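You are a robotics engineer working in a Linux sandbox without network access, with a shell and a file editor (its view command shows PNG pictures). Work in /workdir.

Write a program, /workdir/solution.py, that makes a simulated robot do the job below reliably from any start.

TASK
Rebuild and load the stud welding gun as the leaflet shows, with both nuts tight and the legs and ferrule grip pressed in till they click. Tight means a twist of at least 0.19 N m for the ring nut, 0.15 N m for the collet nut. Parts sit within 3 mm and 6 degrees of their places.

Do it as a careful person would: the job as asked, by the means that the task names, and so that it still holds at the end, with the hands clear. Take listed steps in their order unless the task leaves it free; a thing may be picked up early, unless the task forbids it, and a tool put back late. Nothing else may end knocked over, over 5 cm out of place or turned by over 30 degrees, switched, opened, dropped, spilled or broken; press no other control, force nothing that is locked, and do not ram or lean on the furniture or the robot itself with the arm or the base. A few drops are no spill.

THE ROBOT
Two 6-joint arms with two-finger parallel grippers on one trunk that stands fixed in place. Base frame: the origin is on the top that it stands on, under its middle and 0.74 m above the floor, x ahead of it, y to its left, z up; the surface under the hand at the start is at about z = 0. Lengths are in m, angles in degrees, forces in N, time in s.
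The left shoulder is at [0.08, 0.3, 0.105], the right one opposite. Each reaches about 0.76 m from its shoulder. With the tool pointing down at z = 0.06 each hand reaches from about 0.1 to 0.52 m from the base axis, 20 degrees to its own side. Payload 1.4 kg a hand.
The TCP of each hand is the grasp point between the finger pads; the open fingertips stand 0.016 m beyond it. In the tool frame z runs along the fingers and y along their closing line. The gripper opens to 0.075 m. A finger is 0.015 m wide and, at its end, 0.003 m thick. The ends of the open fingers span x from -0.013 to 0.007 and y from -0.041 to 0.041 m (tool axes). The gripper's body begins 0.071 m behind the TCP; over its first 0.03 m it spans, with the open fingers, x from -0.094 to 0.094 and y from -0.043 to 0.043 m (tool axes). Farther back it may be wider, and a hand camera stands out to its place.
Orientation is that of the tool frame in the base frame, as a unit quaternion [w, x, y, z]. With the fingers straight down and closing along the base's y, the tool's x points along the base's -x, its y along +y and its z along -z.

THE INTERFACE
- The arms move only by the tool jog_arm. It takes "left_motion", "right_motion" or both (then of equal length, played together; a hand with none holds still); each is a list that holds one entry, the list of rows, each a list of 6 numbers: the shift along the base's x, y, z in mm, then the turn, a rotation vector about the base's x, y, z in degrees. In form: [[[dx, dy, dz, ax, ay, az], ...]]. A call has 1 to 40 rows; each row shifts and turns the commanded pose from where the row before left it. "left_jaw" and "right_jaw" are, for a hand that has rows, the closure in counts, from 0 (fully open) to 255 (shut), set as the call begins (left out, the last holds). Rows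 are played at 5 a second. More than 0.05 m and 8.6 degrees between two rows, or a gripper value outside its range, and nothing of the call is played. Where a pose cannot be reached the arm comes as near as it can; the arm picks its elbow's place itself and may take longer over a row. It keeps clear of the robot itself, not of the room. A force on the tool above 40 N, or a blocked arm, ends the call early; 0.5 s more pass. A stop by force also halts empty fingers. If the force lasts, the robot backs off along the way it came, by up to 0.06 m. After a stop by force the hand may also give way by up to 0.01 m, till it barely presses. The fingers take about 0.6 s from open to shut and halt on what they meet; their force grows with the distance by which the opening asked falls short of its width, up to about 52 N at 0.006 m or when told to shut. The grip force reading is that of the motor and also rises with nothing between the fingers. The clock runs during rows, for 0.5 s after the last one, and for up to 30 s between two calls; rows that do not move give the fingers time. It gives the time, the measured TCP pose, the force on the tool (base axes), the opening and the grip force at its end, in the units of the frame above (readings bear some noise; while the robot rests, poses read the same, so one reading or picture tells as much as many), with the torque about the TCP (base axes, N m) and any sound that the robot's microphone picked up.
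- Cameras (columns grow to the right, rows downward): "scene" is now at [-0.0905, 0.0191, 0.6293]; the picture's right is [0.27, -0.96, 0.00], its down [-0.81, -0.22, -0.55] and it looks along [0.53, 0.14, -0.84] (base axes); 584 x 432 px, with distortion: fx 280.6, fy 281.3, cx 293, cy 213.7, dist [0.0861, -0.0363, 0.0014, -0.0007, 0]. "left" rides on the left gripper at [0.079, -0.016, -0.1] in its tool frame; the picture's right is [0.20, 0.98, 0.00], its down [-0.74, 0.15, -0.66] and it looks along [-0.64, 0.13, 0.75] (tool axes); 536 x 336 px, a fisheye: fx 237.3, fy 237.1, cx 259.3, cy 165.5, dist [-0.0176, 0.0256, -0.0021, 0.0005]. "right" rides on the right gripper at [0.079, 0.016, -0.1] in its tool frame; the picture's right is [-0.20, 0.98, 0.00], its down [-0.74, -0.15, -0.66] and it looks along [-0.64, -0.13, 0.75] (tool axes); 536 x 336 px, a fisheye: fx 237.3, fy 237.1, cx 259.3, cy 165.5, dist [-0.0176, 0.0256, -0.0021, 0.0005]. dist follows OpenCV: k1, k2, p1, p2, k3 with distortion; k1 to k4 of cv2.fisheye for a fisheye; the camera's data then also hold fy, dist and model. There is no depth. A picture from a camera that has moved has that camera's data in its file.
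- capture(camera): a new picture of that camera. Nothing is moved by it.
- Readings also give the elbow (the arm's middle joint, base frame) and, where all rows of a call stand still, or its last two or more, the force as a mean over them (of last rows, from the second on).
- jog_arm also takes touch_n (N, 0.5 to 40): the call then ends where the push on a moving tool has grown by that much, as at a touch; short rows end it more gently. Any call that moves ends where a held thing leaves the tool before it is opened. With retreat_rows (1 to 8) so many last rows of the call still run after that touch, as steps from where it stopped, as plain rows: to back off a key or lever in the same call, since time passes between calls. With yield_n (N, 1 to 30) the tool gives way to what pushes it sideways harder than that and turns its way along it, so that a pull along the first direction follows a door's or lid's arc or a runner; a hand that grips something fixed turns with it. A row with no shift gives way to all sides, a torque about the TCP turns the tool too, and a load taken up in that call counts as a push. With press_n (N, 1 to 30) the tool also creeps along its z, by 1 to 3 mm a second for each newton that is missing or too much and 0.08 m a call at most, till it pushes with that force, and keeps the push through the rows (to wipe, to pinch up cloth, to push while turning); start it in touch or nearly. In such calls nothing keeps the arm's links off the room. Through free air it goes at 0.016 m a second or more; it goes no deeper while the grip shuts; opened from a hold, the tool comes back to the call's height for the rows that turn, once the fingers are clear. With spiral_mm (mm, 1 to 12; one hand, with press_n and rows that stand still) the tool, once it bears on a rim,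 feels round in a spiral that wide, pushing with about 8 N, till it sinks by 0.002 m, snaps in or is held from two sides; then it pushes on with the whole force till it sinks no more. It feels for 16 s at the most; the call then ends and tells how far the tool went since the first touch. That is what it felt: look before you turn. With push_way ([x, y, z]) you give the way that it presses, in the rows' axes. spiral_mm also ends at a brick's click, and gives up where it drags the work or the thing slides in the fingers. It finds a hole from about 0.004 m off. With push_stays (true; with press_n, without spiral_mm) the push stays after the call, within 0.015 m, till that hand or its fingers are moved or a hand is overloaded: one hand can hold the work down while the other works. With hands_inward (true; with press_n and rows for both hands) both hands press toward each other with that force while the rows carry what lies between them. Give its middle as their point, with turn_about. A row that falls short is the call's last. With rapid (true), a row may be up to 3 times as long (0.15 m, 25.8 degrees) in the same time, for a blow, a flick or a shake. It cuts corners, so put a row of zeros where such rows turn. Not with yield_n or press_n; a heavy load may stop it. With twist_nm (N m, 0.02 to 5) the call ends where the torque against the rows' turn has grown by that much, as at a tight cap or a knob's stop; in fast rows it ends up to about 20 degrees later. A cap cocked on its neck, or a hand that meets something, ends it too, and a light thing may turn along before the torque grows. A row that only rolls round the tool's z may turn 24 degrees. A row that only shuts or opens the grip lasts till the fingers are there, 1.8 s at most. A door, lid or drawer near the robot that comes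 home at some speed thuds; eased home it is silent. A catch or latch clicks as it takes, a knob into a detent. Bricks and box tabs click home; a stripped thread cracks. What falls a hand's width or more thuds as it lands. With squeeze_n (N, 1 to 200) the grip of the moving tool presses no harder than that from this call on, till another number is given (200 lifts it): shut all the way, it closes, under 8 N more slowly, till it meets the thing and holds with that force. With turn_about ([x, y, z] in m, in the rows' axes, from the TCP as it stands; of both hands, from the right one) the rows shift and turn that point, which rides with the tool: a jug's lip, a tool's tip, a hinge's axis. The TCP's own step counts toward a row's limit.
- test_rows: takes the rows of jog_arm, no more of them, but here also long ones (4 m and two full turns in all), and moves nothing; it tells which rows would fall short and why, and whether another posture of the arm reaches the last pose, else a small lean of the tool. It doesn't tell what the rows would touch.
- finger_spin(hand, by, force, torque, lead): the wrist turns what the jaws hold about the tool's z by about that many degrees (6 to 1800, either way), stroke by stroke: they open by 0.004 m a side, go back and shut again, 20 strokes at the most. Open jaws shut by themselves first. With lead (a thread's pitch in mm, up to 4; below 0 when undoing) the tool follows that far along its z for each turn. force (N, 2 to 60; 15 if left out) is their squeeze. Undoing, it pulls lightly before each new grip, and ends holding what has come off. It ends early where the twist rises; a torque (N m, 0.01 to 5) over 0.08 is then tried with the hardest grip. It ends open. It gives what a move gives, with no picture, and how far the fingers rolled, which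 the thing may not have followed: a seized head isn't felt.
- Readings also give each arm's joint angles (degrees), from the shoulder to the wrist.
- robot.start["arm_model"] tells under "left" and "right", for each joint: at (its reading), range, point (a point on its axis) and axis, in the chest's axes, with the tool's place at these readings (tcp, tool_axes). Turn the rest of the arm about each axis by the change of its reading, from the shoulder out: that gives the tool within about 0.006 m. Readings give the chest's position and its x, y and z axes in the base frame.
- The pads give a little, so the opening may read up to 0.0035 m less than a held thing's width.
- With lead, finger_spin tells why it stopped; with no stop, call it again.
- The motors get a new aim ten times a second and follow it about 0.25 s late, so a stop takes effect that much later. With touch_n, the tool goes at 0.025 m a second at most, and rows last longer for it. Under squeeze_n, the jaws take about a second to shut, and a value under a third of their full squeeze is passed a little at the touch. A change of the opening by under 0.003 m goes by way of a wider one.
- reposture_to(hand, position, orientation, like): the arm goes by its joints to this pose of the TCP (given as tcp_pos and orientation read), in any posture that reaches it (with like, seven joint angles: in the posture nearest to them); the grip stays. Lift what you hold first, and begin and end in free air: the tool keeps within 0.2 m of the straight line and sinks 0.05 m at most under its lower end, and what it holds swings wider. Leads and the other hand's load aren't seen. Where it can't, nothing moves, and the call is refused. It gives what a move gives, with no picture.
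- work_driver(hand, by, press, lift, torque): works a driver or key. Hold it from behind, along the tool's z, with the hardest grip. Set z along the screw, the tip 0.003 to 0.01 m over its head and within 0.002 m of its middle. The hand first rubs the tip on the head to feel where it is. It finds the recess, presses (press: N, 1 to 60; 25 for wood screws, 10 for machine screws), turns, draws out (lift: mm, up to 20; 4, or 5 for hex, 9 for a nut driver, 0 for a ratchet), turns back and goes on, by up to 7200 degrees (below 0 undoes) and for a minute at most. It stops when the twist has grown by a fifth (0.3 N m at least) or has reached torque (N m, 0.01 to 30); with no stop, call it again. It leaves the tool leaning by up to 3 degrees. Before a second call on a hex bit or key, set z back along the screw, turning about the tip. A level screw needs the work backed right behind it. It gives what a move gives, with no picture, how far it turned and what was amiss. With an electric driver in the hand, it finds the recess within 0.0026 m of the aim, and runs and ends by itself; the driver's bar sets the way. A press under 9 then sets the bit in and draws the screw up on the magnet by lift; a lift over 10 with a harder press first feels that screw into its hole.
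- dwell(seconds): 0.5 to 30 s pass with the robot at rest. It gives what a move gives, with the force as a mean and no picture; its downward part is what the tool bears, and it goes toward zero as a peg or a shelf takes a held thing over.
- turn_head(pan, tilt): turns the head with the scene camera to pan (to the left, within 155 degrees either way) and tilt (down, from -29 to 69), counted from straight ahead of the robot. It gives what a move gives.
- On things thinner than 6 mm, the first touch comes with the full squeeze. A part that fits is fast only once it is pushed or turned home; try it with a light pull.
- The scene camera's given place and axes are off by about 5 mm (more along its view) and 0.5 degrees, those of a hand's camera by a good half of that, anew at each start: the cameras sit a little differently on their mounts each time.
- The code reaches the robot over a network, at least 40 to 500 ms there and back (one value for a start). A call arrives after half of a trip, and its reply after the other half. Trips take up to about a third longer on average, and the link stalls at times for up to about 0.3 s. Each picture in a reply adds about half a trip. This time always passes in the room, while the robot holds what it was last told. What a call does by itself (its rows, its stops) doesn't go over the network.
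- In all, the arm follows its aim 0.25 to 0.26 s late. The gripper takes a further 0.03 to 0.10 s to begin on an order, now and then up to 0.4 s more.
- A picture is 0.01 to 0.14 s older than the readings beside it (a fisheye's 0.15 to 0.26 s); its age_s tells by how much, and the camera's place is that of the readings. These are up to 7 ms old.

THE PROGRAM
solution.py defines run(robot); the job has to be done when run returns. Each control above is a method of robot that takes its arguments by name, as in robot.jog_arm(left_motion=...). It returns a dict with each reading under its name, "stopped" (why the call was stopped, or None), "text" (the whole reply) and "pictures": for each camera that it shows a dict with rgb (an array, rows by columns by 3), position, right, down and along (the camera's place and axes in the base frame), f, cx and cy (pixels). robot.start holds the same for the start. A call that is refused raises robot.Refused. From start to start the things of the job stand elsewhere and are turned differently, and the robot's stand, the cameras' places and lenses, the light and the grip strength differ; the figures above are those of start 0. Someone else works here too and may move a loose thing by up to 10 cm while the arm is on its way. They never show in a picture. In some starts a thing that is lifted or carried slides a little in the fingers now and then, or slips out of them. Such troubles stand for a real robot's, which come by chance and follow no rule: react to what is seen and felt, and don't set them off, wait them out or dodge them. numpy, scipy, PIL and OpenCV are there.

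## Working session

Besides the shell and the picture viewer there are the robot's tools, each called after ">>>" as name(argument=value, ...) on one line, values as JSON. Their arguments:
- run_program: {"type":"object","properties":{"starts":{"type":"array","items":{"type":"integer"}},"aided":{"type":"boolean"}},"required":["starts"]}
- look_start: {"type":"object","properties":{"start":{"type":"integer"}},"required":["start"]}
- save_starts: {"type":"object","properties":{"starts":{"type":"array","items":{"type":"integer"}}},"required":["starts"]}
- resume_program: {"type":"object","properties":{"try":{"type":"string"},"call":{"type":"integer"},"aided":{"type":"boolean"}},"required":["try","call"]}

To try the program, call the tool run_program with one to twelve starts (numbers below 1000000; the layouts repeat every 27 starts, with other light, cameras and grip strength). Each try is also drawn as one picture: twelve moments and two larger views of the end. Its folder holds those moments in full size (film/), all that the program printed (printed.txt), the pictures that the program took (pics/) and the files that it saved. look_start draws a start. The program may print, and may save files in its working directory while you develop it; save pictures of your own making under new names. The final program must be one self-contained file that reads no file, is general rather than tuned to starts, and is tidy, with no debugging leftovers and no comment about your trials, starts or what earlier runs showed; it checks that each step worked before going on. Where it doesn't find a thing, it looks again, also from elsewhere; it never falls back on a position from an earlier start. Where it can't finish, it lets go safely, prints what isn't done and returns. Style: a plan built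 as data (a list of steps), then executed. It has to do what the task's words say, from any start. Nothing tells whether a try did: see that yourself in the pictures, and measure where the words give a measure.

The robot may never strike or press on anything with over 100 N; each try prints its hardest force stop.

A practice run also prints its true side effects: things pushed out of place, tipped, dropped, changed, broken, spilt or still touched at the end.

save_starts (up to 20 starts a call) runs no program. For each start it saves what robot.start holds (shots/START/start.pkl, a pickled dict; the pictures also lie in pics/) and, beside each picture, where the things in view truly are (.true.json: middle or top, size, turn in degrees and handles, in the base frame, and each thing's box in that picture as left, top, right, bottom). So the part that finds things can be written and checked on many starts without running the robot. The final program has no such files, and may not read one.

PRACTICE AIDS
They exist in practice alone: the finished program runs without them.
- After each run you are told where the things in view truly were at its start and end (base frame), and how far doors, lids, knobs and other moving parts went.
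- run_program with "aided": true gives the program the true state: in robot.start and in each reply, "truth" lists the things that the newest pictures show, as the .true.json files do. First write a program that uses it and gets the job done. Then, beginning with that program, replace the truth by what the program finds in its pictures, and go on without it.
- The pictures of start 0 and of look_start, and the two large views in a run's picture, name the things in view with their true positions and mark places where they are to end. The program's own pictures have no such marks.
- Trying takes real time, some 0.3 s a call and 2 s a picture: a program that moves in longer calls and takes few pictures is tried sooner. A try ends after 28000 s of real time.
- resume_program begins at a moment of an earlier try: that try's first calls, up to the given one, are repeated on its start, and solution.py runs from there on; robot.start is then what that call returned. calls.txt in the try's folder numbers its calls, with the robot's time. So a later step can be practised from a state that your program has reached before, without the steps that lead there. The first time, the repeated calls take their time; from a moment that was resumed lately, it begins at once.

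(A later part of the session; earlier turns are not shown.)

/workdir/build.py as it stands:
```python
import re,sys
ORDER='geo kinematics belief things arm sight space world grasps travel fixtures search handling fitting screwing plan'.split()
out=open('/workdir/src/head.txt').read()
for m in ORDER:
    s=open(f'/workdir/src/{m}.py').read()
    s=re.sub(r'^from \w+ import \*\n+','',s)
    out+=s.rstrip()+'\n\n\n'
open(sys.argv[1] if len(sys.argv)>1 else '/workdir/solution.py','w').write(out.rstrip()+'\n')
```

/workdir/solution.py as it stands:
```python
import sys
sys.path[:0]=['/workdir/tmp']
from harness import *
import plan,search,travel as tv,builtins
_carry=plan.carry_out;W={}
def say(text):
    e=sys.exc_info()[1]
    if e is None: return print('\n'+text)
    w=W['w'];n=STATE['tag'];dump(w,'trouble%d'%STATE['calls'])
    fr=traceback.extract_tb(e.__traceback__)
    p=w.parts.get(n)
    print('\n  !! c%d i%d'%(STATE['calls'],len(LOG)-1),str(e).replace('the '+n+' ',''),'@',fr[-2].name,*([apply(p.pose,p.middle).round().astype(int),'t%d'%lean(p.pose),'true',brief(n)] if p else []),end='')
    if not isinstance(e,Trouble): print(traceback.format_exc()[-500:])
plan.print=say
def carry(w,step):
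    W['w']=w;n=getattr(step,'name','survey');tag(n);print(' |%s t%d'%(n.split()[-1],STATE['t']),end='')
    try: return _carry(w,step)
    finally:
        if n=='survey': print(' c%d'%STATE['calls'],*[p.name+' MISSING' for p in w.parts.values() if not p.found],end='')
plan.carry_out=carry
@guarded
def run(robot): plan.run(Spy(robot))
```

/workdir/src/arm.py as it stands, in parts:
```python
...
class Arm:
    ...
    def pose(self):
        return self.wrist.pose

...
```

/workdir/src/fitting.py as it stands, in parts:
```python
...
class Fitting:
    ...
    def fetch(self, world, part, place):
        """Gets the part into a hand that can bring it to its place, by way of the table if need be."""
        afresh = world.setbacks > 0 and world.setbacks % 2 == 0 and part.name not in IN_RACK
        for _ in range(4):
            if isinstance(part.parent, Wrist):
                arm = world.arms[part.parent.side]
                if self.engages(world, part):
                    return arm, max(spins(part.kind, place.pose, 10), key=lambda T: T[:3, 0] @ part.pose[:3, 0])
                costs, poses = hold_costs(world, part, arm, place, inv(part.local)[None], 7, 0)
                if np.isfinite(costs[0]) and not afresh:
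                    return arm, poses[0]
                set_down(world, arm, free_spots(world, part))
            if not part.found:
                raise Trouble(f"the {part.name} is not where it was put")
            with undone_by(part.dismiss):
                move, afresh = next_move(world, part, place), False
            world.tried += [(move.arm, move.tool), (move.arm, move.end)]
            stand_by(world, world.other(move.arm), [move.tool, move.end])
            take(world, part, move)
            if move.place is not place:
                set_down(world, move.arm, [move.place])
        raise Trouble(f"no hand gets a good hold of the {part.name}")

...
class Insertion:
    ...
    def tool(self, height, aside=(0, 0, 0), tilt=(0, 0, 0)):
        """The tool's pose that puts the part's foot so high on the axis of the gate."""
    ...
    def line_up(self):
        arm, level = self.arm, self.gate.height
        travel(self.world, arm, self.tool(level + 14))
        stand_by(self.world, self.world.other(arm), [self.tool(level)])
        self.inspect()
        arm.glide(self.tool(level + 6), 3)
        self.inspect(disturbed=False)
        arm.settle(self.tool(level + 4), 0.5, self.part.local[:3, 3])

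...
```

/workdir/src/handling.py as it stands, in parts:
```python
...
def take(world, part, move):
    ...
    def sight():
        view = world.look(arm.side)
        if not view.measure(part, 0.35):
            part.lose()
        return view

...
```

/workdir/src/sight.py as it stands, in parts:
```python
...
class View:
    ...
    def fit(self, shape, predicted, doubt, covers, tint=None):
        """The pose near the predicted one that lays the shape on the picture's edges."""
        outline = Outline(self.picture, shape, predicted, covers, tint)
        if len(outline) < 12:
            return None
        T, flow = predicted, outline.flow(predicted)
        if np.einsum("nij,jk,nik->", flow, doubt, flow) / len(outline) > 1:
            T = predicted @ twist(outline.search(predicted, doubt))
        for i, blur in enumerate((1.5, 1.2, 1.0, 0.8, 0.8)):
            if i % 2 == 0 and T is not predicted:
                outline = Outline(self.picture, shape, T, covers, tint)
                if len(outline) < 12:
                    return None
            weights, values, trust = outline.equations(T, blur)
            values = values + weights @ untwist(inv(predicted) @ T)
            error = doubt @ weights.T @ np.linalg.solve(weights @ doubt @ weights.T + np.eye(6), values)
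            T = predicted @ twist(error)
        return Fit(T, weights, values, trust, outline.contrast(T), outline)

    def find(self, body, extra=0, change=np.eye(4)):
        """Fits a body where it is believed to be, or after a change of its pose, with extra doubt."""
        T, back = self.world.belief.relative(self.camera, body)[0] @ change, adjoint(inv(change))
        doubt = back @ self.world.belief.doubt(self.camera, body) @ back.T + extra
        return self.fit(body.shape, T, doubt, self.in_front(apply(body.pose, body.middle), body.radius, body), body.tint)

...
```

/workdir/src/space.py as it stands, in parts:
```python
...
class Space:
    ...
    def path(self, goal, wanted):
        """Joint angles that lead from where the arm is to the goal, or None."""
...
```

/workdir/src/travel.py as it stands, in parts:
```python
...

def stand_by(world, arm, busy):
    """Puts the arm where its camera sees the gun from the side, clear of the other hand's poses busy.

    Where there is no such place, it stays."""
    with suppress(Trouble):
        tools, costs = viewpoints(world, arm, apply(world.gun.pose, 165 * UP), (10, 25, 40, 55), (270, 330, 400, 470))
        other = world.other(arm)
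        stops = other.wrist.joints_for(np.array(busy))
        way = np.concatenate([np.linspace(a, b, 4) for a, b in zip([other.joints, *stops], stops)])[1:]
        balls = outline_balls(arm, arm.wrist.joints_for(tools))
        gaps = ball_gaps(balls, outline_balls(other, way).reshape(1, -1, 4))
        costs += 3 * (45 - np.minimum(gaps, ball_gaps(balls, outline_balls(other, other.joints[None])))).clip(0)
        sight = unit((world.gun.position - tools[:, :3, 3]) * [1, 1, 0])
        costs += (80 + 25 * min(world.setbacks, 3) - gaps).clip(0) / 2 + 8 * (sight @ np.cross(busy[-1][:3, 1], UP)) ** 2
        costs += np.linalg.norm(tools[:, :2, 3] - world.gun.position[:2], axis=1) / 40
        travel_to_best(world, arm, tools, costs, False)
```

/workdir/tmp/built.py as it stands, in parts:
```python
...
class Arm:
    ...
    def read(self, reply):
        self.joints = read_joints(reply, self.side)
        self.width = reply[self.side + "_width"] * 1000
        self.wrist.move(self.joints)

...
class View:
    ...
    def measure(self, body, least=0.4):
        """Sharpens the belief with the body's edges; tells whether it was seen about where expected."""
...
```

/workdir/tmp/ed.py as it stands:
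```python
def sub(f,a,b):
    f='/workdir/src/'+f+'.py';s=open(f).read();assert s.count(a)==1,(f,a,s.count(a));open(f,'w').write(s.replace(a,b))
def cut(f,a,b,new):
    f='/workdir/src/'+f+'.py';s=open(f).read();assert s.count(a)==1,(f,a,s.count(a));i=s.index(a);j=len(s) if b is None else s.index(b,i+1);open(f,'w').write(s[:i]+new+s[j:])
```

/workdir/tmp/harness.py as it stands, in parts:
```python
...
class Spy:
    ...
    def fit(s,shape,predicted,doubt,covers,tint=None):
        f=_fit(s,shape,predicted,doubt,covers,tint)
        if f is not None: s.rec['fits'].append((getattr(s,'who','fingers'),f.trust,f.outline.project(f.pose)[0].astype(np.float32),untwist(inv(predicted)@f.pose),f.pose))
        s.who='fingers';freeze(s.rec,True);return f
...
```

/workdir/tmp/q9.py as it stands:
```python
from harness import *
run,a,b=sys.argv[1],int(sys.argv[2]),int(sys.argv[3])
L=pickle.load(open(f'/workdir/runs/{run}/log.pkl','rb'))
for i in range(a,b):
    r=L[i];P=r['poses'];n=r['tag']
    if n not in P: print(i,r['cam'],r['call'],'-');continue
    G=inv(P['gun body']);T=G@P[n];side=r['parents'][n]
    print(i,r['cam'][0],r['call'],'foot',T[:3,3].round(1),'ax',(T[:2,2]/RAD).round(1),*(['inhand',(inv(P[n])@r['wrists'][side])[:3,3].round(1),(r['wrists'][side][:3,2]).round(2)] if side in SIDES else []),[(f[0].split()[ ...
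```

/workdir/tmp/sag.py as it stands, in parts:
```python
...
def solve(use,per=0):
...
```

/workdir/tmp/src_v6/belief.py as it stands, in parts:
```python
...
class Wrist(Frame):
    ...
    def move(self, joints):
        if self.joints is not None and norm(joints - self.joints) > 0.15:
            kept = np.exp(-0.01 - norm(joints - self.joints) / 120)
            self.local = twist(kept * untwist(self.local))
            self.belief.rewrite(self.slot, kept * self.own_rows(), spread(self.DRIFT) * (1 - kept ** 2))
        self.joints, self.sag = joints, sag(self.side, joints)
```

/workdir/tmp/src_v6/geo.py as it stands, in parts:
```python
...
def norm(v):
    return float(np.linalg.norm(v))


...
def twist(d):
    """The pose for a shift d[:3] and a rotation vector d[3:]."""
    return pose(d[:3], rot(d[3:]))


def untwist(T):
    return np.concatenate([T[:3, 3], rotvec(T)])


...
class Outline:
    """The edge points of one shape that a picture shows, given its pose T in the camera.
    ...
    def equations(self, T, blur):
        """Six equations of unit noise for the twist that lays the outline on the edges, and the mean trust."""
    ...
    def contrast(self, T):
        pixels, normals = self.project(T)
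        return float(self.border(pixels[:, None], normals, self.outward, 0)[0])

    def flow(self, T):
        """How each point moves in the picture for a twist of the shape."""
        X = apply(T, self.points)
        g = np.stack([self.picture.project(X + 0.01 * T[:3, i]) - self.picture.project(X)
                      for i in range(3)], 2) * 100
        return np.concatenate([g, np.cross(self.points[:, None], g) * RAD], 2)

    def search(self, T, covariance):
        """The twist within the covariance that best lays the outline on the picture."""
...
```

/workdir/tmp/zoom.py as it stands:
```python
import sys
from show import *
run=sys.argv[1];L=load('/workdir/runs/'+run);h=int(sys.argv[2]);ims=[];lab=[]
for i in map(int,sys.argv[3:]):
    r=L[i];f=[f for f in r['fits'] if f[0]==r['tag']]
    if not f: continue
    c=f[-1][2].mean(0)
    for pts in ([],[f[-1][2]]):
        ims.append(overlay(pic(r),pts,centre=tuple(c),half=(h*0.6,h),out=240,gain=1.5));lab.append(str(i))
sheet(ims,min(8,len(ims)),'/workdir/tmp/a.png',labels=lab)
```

View /workdir/tmp/a.png

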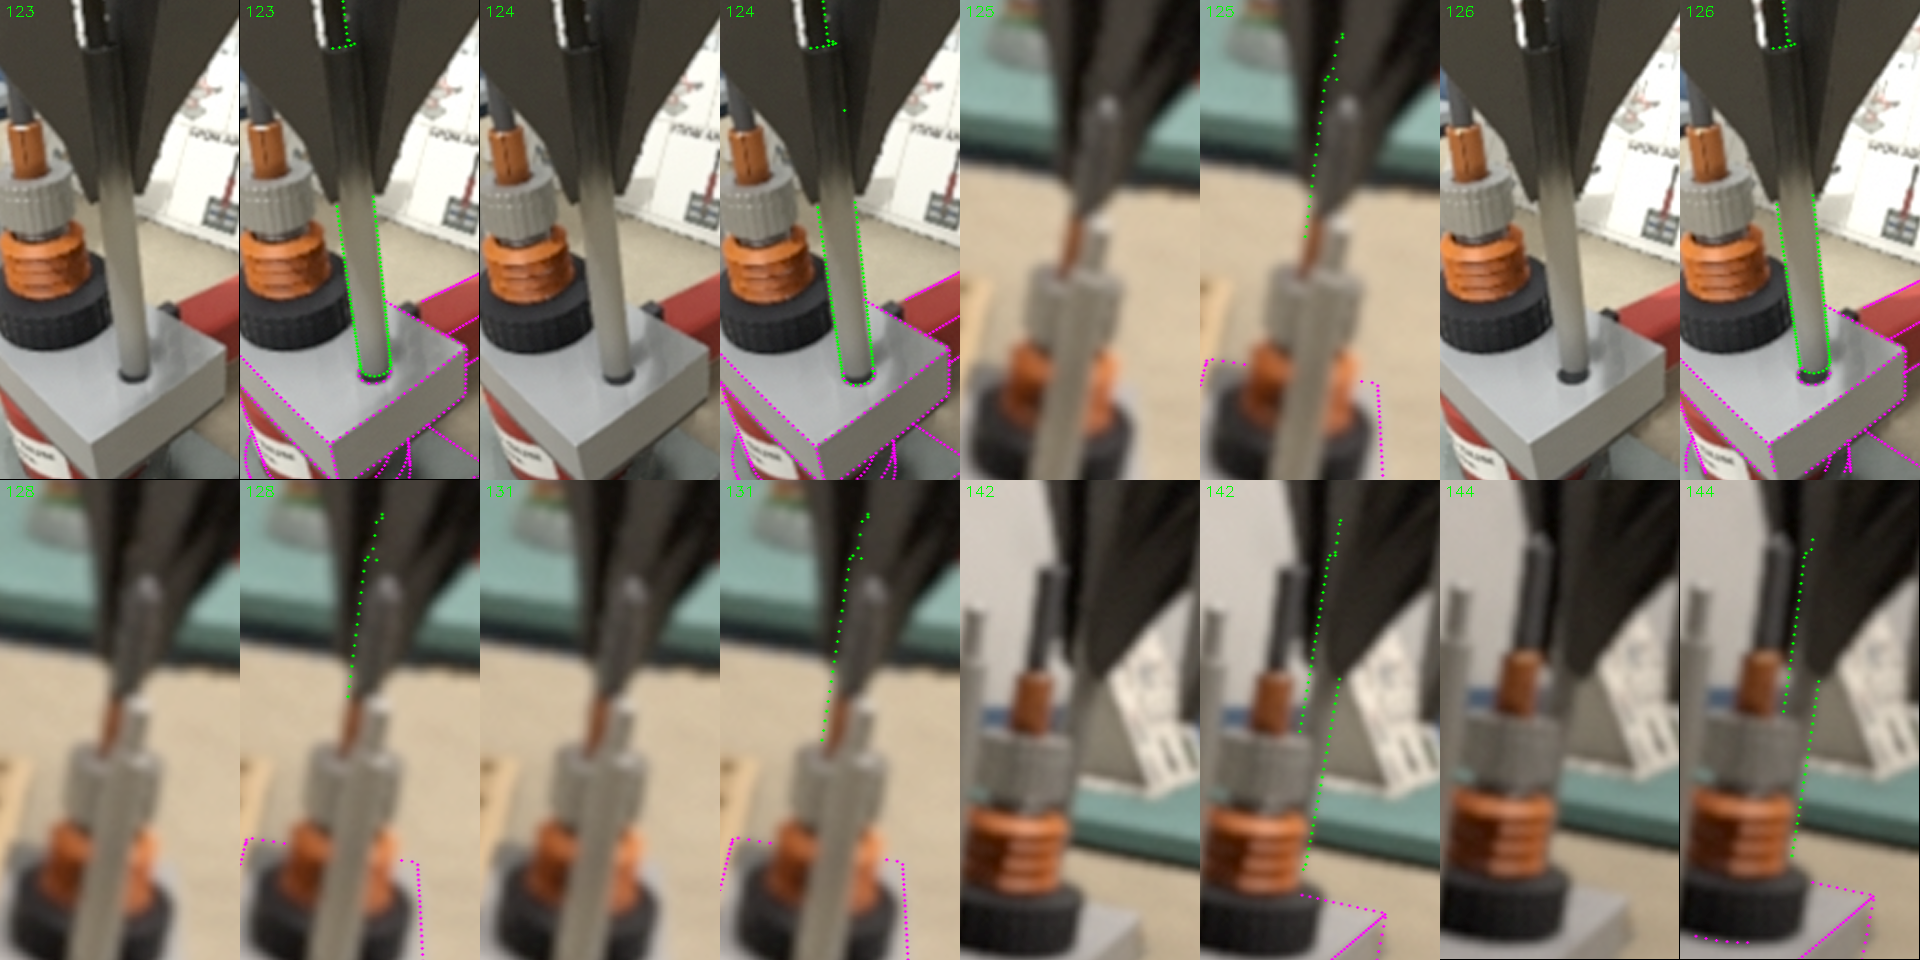

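```bash
cd /workdir && cat > tmp/e6.py <<'EOF'
import sys; sys.path.insert(0,'/workdir/tmp')
from ed import *
cut('sight','''        T, flow = predicted, outline.flow(predicted)''','''    def find(self, body''','''        starts, flow = [predicted], outline.flow(predicted)
        if np.einsum("nij,jk,nik->", flow, doubt, flow) / len(outline) > 1:
            starts.append(predicted @ twist(outline.search(predicted, doubt)))

        def refined(T, edges=outline):
            for i, blur in enumerate((1.5, 1.2, 1.0, 0.8, 0.8)):
                if i % 2 == 0 and T is not predicted:
                    edges = Outline(self.picture, shape, T, covers, tint)
                    if len(edges) < 12:
                        return None
                weights, values, trust = edges.equations(T, blur)
                values = values + weights @ untwist(inv(predicted) @ T)
                error = doubt @ weights.T @ np.linalg.solve(weights @ doubt @ weights.T + np.eye(6), values)
                T = predicted @ twist(error)
            return Fit(T, weights, values, trust, edges.contrast(T), edges)

        return max(filter(None, map(refined, starts)), key=lambda fit: fit.merit, default=None)

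''')
sub('travel','''def stand_by(world, arm, busy):
    """Puts the arm where its camera sees the gun from the side, clear of the other hand's poses busy.
''','''def stand_by(world, arm, busy, y=0):
    """Puts the arm where its camera sees the gun at this y from the side, clear of the other hand's poses busy.
''')
sub('travel','''        costs += np.linalg.norm(tools[:, :2, 3] - world''','''        costs += 40 * (np.sign(y) * sight @ world.gun.pose[:3, 1] - 0.5).clip(0)
        costs += np.linalg.norm(tools[:, :2, 3] - world''')
sub('fitting','[move.tool, move.end])','[move.tool, move.end], self.y)')
sub('fitting','[self.tool(level)])','[self.tool(level)], self.fitting.y)')
EOF
python3 tmp/e6.py; ./py tmp/q9.py 043_start291 168 175;./py tmp/q9.py 043_start246 141 147; ./py tmp/q9.py 043_start254 103 108; ./py tmp/zoom.py 043_start291 60 170 171; cp tmp/a.png tmp/b1.png;  ./py tmp/zoom.py 043_start246 60 143 144; cp tmp/a.png tmp/b2.png; ./py tmp/zoom.py 043_start254 110 105 106; python3 -c "
import cv2,numpy as np
I=[cv2.imread('/workdir/tmp/%s.png'%n) for n in ('b1','b2','a')];h=max(i.shape[0] for i in I)
cv2.imwrite('/workdir/tmp/a.png',np.hstack([np.pad(i,((0,h-i.shape[0]),(0,0),(0,0))) for i in I]))"
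```

```text
168 l 564 foot [ -0.    0.  195.5] ax [-0.  0.] [('body', 0.55), ('body', 0.55), ('grip', 0.59), ('grip', 0.59)]
169 r 565 foot [ -0.5   0.2 194.9] ax [ 0.5 -1.5] [('body', 0.69), ('body', 0.7), ('grip', 0.73)]
170 r 567 foot [107.5 -47.    0.3] ax [-0.4  0. ] [('body', 0.63), ('body', 0.62), ('ferrule', 0.73), ('ferrule', 0.74), ('ferrule', 0.73)]
171 r 569 foot [107.5 -46.9   0.3] ax [-0.4  0. ] [('body', 0.6), ('body', 0.6), ('ferrule', 0.35), ('ferrule', 0.39)]
172 scene 574 -
173 left 577 -
174 left 579 -
141 l 481 foot [  0.   -0.  195.5] ax [ 0. -0.] [('body', 0.69), ('body', 0.7), ('grip', 0.79)]
142 r 482 foot [ -0.5   0.3 194.6] ax [-0.3  0.9] [('body', 0.69), ('body', 0.69), ('grip', 0.66)]
143 l 485 foot [ 120.9 -271.4    0.2] ax [-0.1  0.1] [('body', 0.45), ('body', 0.69), ('ferrule', 0.56), ('ferrule', 0.57), ('ferrule', 0.56)]
144 l 487 foot [ 120.  -272.7    0.1] ax [-0.1  0.1] [('body', 0.61), ('body', 0.65), ('ferrule', 0.33), ('ferrule', 0.38)]
145 scene 492 -
146 right 495 -
103 r 359 foot [ -2.1  47.6 119.8] ax [ 0.2 -0.4] inhand [-3.5  5.5 52. ] [ 0.6  -0.35 -0.72] [('body', 0.65), ('body', 0.65), ('leg', 0.38)]
104 l 367 foot [ 0. 46. 91.] ax [0. 0.] [('body', 0.79), ('body', 0.79), ('leg', 0.8), ('leg', 0.81)]
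105 r 368 foot [ 0.4 46.  89.6] ax [ 0.6 -0.1] [('body', 0.65), ('body', 0.65), ('leg', 0.69), ('leg', 0.69)]
106 right 372 -
107 scene 375 -
```

View /workdir/tmp/a.png

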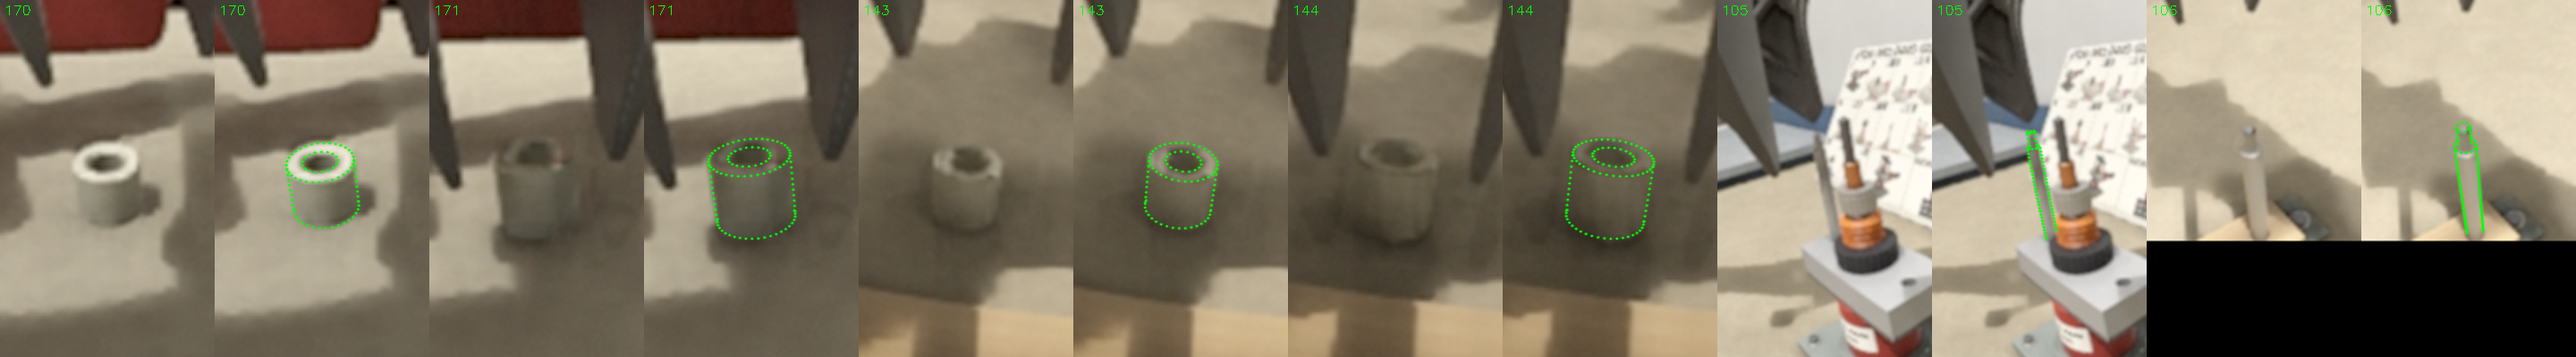

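```bash
cd /workdir && python3 - <<'EOF'
import sys; sys.path.insert(0,'/workdir/tmp')
from ed import *
sub('handling','view.measure(part, 0.35)','view.measure(part, 0.25)')
EOF
python3 build.py tmp/built.py && wc -l tmp/built.py && awk 'length>120{print FILENAME":"FNR": "length}' src/*.py; python3 -m pyflakes tmp/built.py 2>&1 | head; python3 - <<'EOF'
import ast,re,collections
s=open('/workdir/tmp/built.py').read();t=ast.parse(s)
names=[n.name for n in ast.walk(t) if isinstance(n,(ast.FunctionDef,ast.ClassDef))]+[x.id for n in t.body if isinstance(n,ast.Assign) for tg in n.targets for x in ast.walk(tg) if isinstance(x,ast.Name)]
print([n for n in set(names) if len(re.findall(r'\b'+n+r'\b',s))<2])
top=[n.name for n in t.body if isinstance(n,(ast.FunctionDef,ast.ClassDef))]
print([k for k,v in collections.Counter(top).items() if v>1])
print(re.findall(r'.*print\(.*',s))
EOF
awk 'length>120{print FILENAME":"FNR": "$0}' src/*.py
```

```text
2709 tmp/built.py
src/fitting.py:28: 121
src/fixtures.py:45: 123
src/fixtures.py:81: 134
src/fixtures.py:118: 127
src/geo.py:265: 122
src/kinematics.py:53: 122
src/plan.py:18: 128
src/search.py:95: 121
src/search.py:107: 125
src/sight.py:48: 124
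src/sight.py:112: 121
src/space.py:25: 121
src/space.py:58: 126
src/space.py:62: 125
src/space.py:108: 123
src/travel.py:81: 121
python3.13: No module named pyflakes
['__len__', 'rot_x']
[]
['            print(f"While {step}: {trouble}.")', '    print("Not done: " + ", ".join(map(str, left)) + "." if left else "The gun is rebuilt and loaded.")']
src/fitting.py:28:     """Looks for the part at its seat in the gun or above it, in doubt also from elsewhere; tells whether it is there."""
src/fixtures.py:45:         self.votes = [(points, (self.picture.evidence(tint, 1.2) - 0.4) * free * weight) for points, tint, weight in signs]
src/fixtures.py:81:             options.append((fit.trust * len(fit.outline) / (len(fit.outline) + 60) + 0.3 * ballot.count(np.array([place]))[0], place))
src/fixtures.py:118:         find_fixture(view, world.leaflet, LEAFLET_SIGNS, places[world.wall.distance(places * [1, 1, 0]) > 80], (20, 20, 6), 40)
src/geo.py:265:         return np.exp(-0.5 * (off[..., 0] ** 2 + off[..., 1] ** 2 + ((light - light.clip(*self.brightness)) / 0.08) ** 2))
src/kinematics.py:53:     levers = np.einsum("jl,...jli->...ji", np.triu([LINK_WEIGHTS] * 6), centres[..., None, :, :] - poses[..., None, :, 3])
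src/plan.py:18:     Fitting("ferrule grip", 194.5, [over(223, "long weld stud"), over(213, "foot plate"), into(205, "foot plate")], click=True),
src/search.py:95:         part.loosen(part.fallen * np.array([0, 0, 3 + part.radius / 8, 9, 9, 0]), pose(part.middle, part.pose[:3, :3].T))
src/search.py:107:     other, change = max([option for option in options if option[0]], key=lambda option: option[0].merit, default=(fit, None))
src/sight.py:48:                                      arm_balls(arm.wrist, arm.joints, body_balls(side)[-4:])[:1 if side == name else None]])
src/sight.py:112:         return self.fit(body.shape, T, doubt, self.in_front(apply(body.pose, body.middle), body.radius, body), body.tint)
src/space.py:25:     hand = np.vstack([body_balls(arm.side)[-4:], (-66, 0, -80, 48), (-20, 0, -75, 50), (-10, 0, -35, 48), (0, 0, 0, 40)])
src/space.py:58:         near = (np.min([body.distance(flat[:, :3]) - body.berth for body in self.bodies], 0) - flat[:, 3]).reshape(len(q), -1)
src/space.py:62:                          self.foot_gaps(np.nan_to_num(q)), itself, ball_gaps(balls, self.other) - (22 if self.alone else 30),
src/space.py:108:             target = share * ends[0] + (1 - share) * ends[1] + rng.normal(size=6) * (10 + turn / 15) * [1, 1, 1, 1, .5, .5]
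src/travel.py:81:         costs += (80 + 25 * min(world.setbacks, 3) - gaps).clip(0) / 2 + 8 * (sight @ np.cross(busy[-1][:3, 1], UP)) ** 2
```

```bash
cd /workdir && ls src && wc -l src/* && cat build.py && awk 'length>120 {print FILENAME": "FNR": "length}' src/*.py; grep -n "rot_x" -r src tmp/*.py *.py | grep -v "built\|solution" | head
```

```text
__pycache__
arm.py
belief.py
fitting.py
fixtures.py
geo.py
grasps.py
handling.py
head.txt
kinematics.py
plan.py
screwing.py
search.py
sight.py
space.py
things.py
travel.py
world.py
      0 src/__pycache__
    190 src/arm.py
    159 src/belief.py
    232 src/fitting.py
    119 src/fixtures.py
    489 src/geo.py
    174 src/grasps.py
    152 src/handling.py
      5 src/head.txt
     92 src/kinematics.py
     70 src/plan.py
    129 src/screwing.py
    263 src/search.py
    161 src/sight.py
    135 src/space.py
    114 src/things.py
     84 src/travel.py
    141 src/world.py
   2709 total
src/geo.py:41:def rot_x(a):
tmp/q4.py:12:    H={(p,r):pose(tip*UP)@pose(R=rot_x(r))@pose(-tip*UP)@holding(tip,0,p) for _,p,r in C if _==0}
tmp/q5.py:12:    T=pose(part.position,rot_z(y))@pose(tip*UP)@pose(R=rot_x(r))@pose(-tip*UP)@holding(tip,0,p);q=arm.wrist.joints_for(T);print(y,p,r,q.round(),rep(q))wc: src/__pycache__: Is a directory
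grep: src/__pycache__/geo.cpython-313.pyc: binary file matches
```

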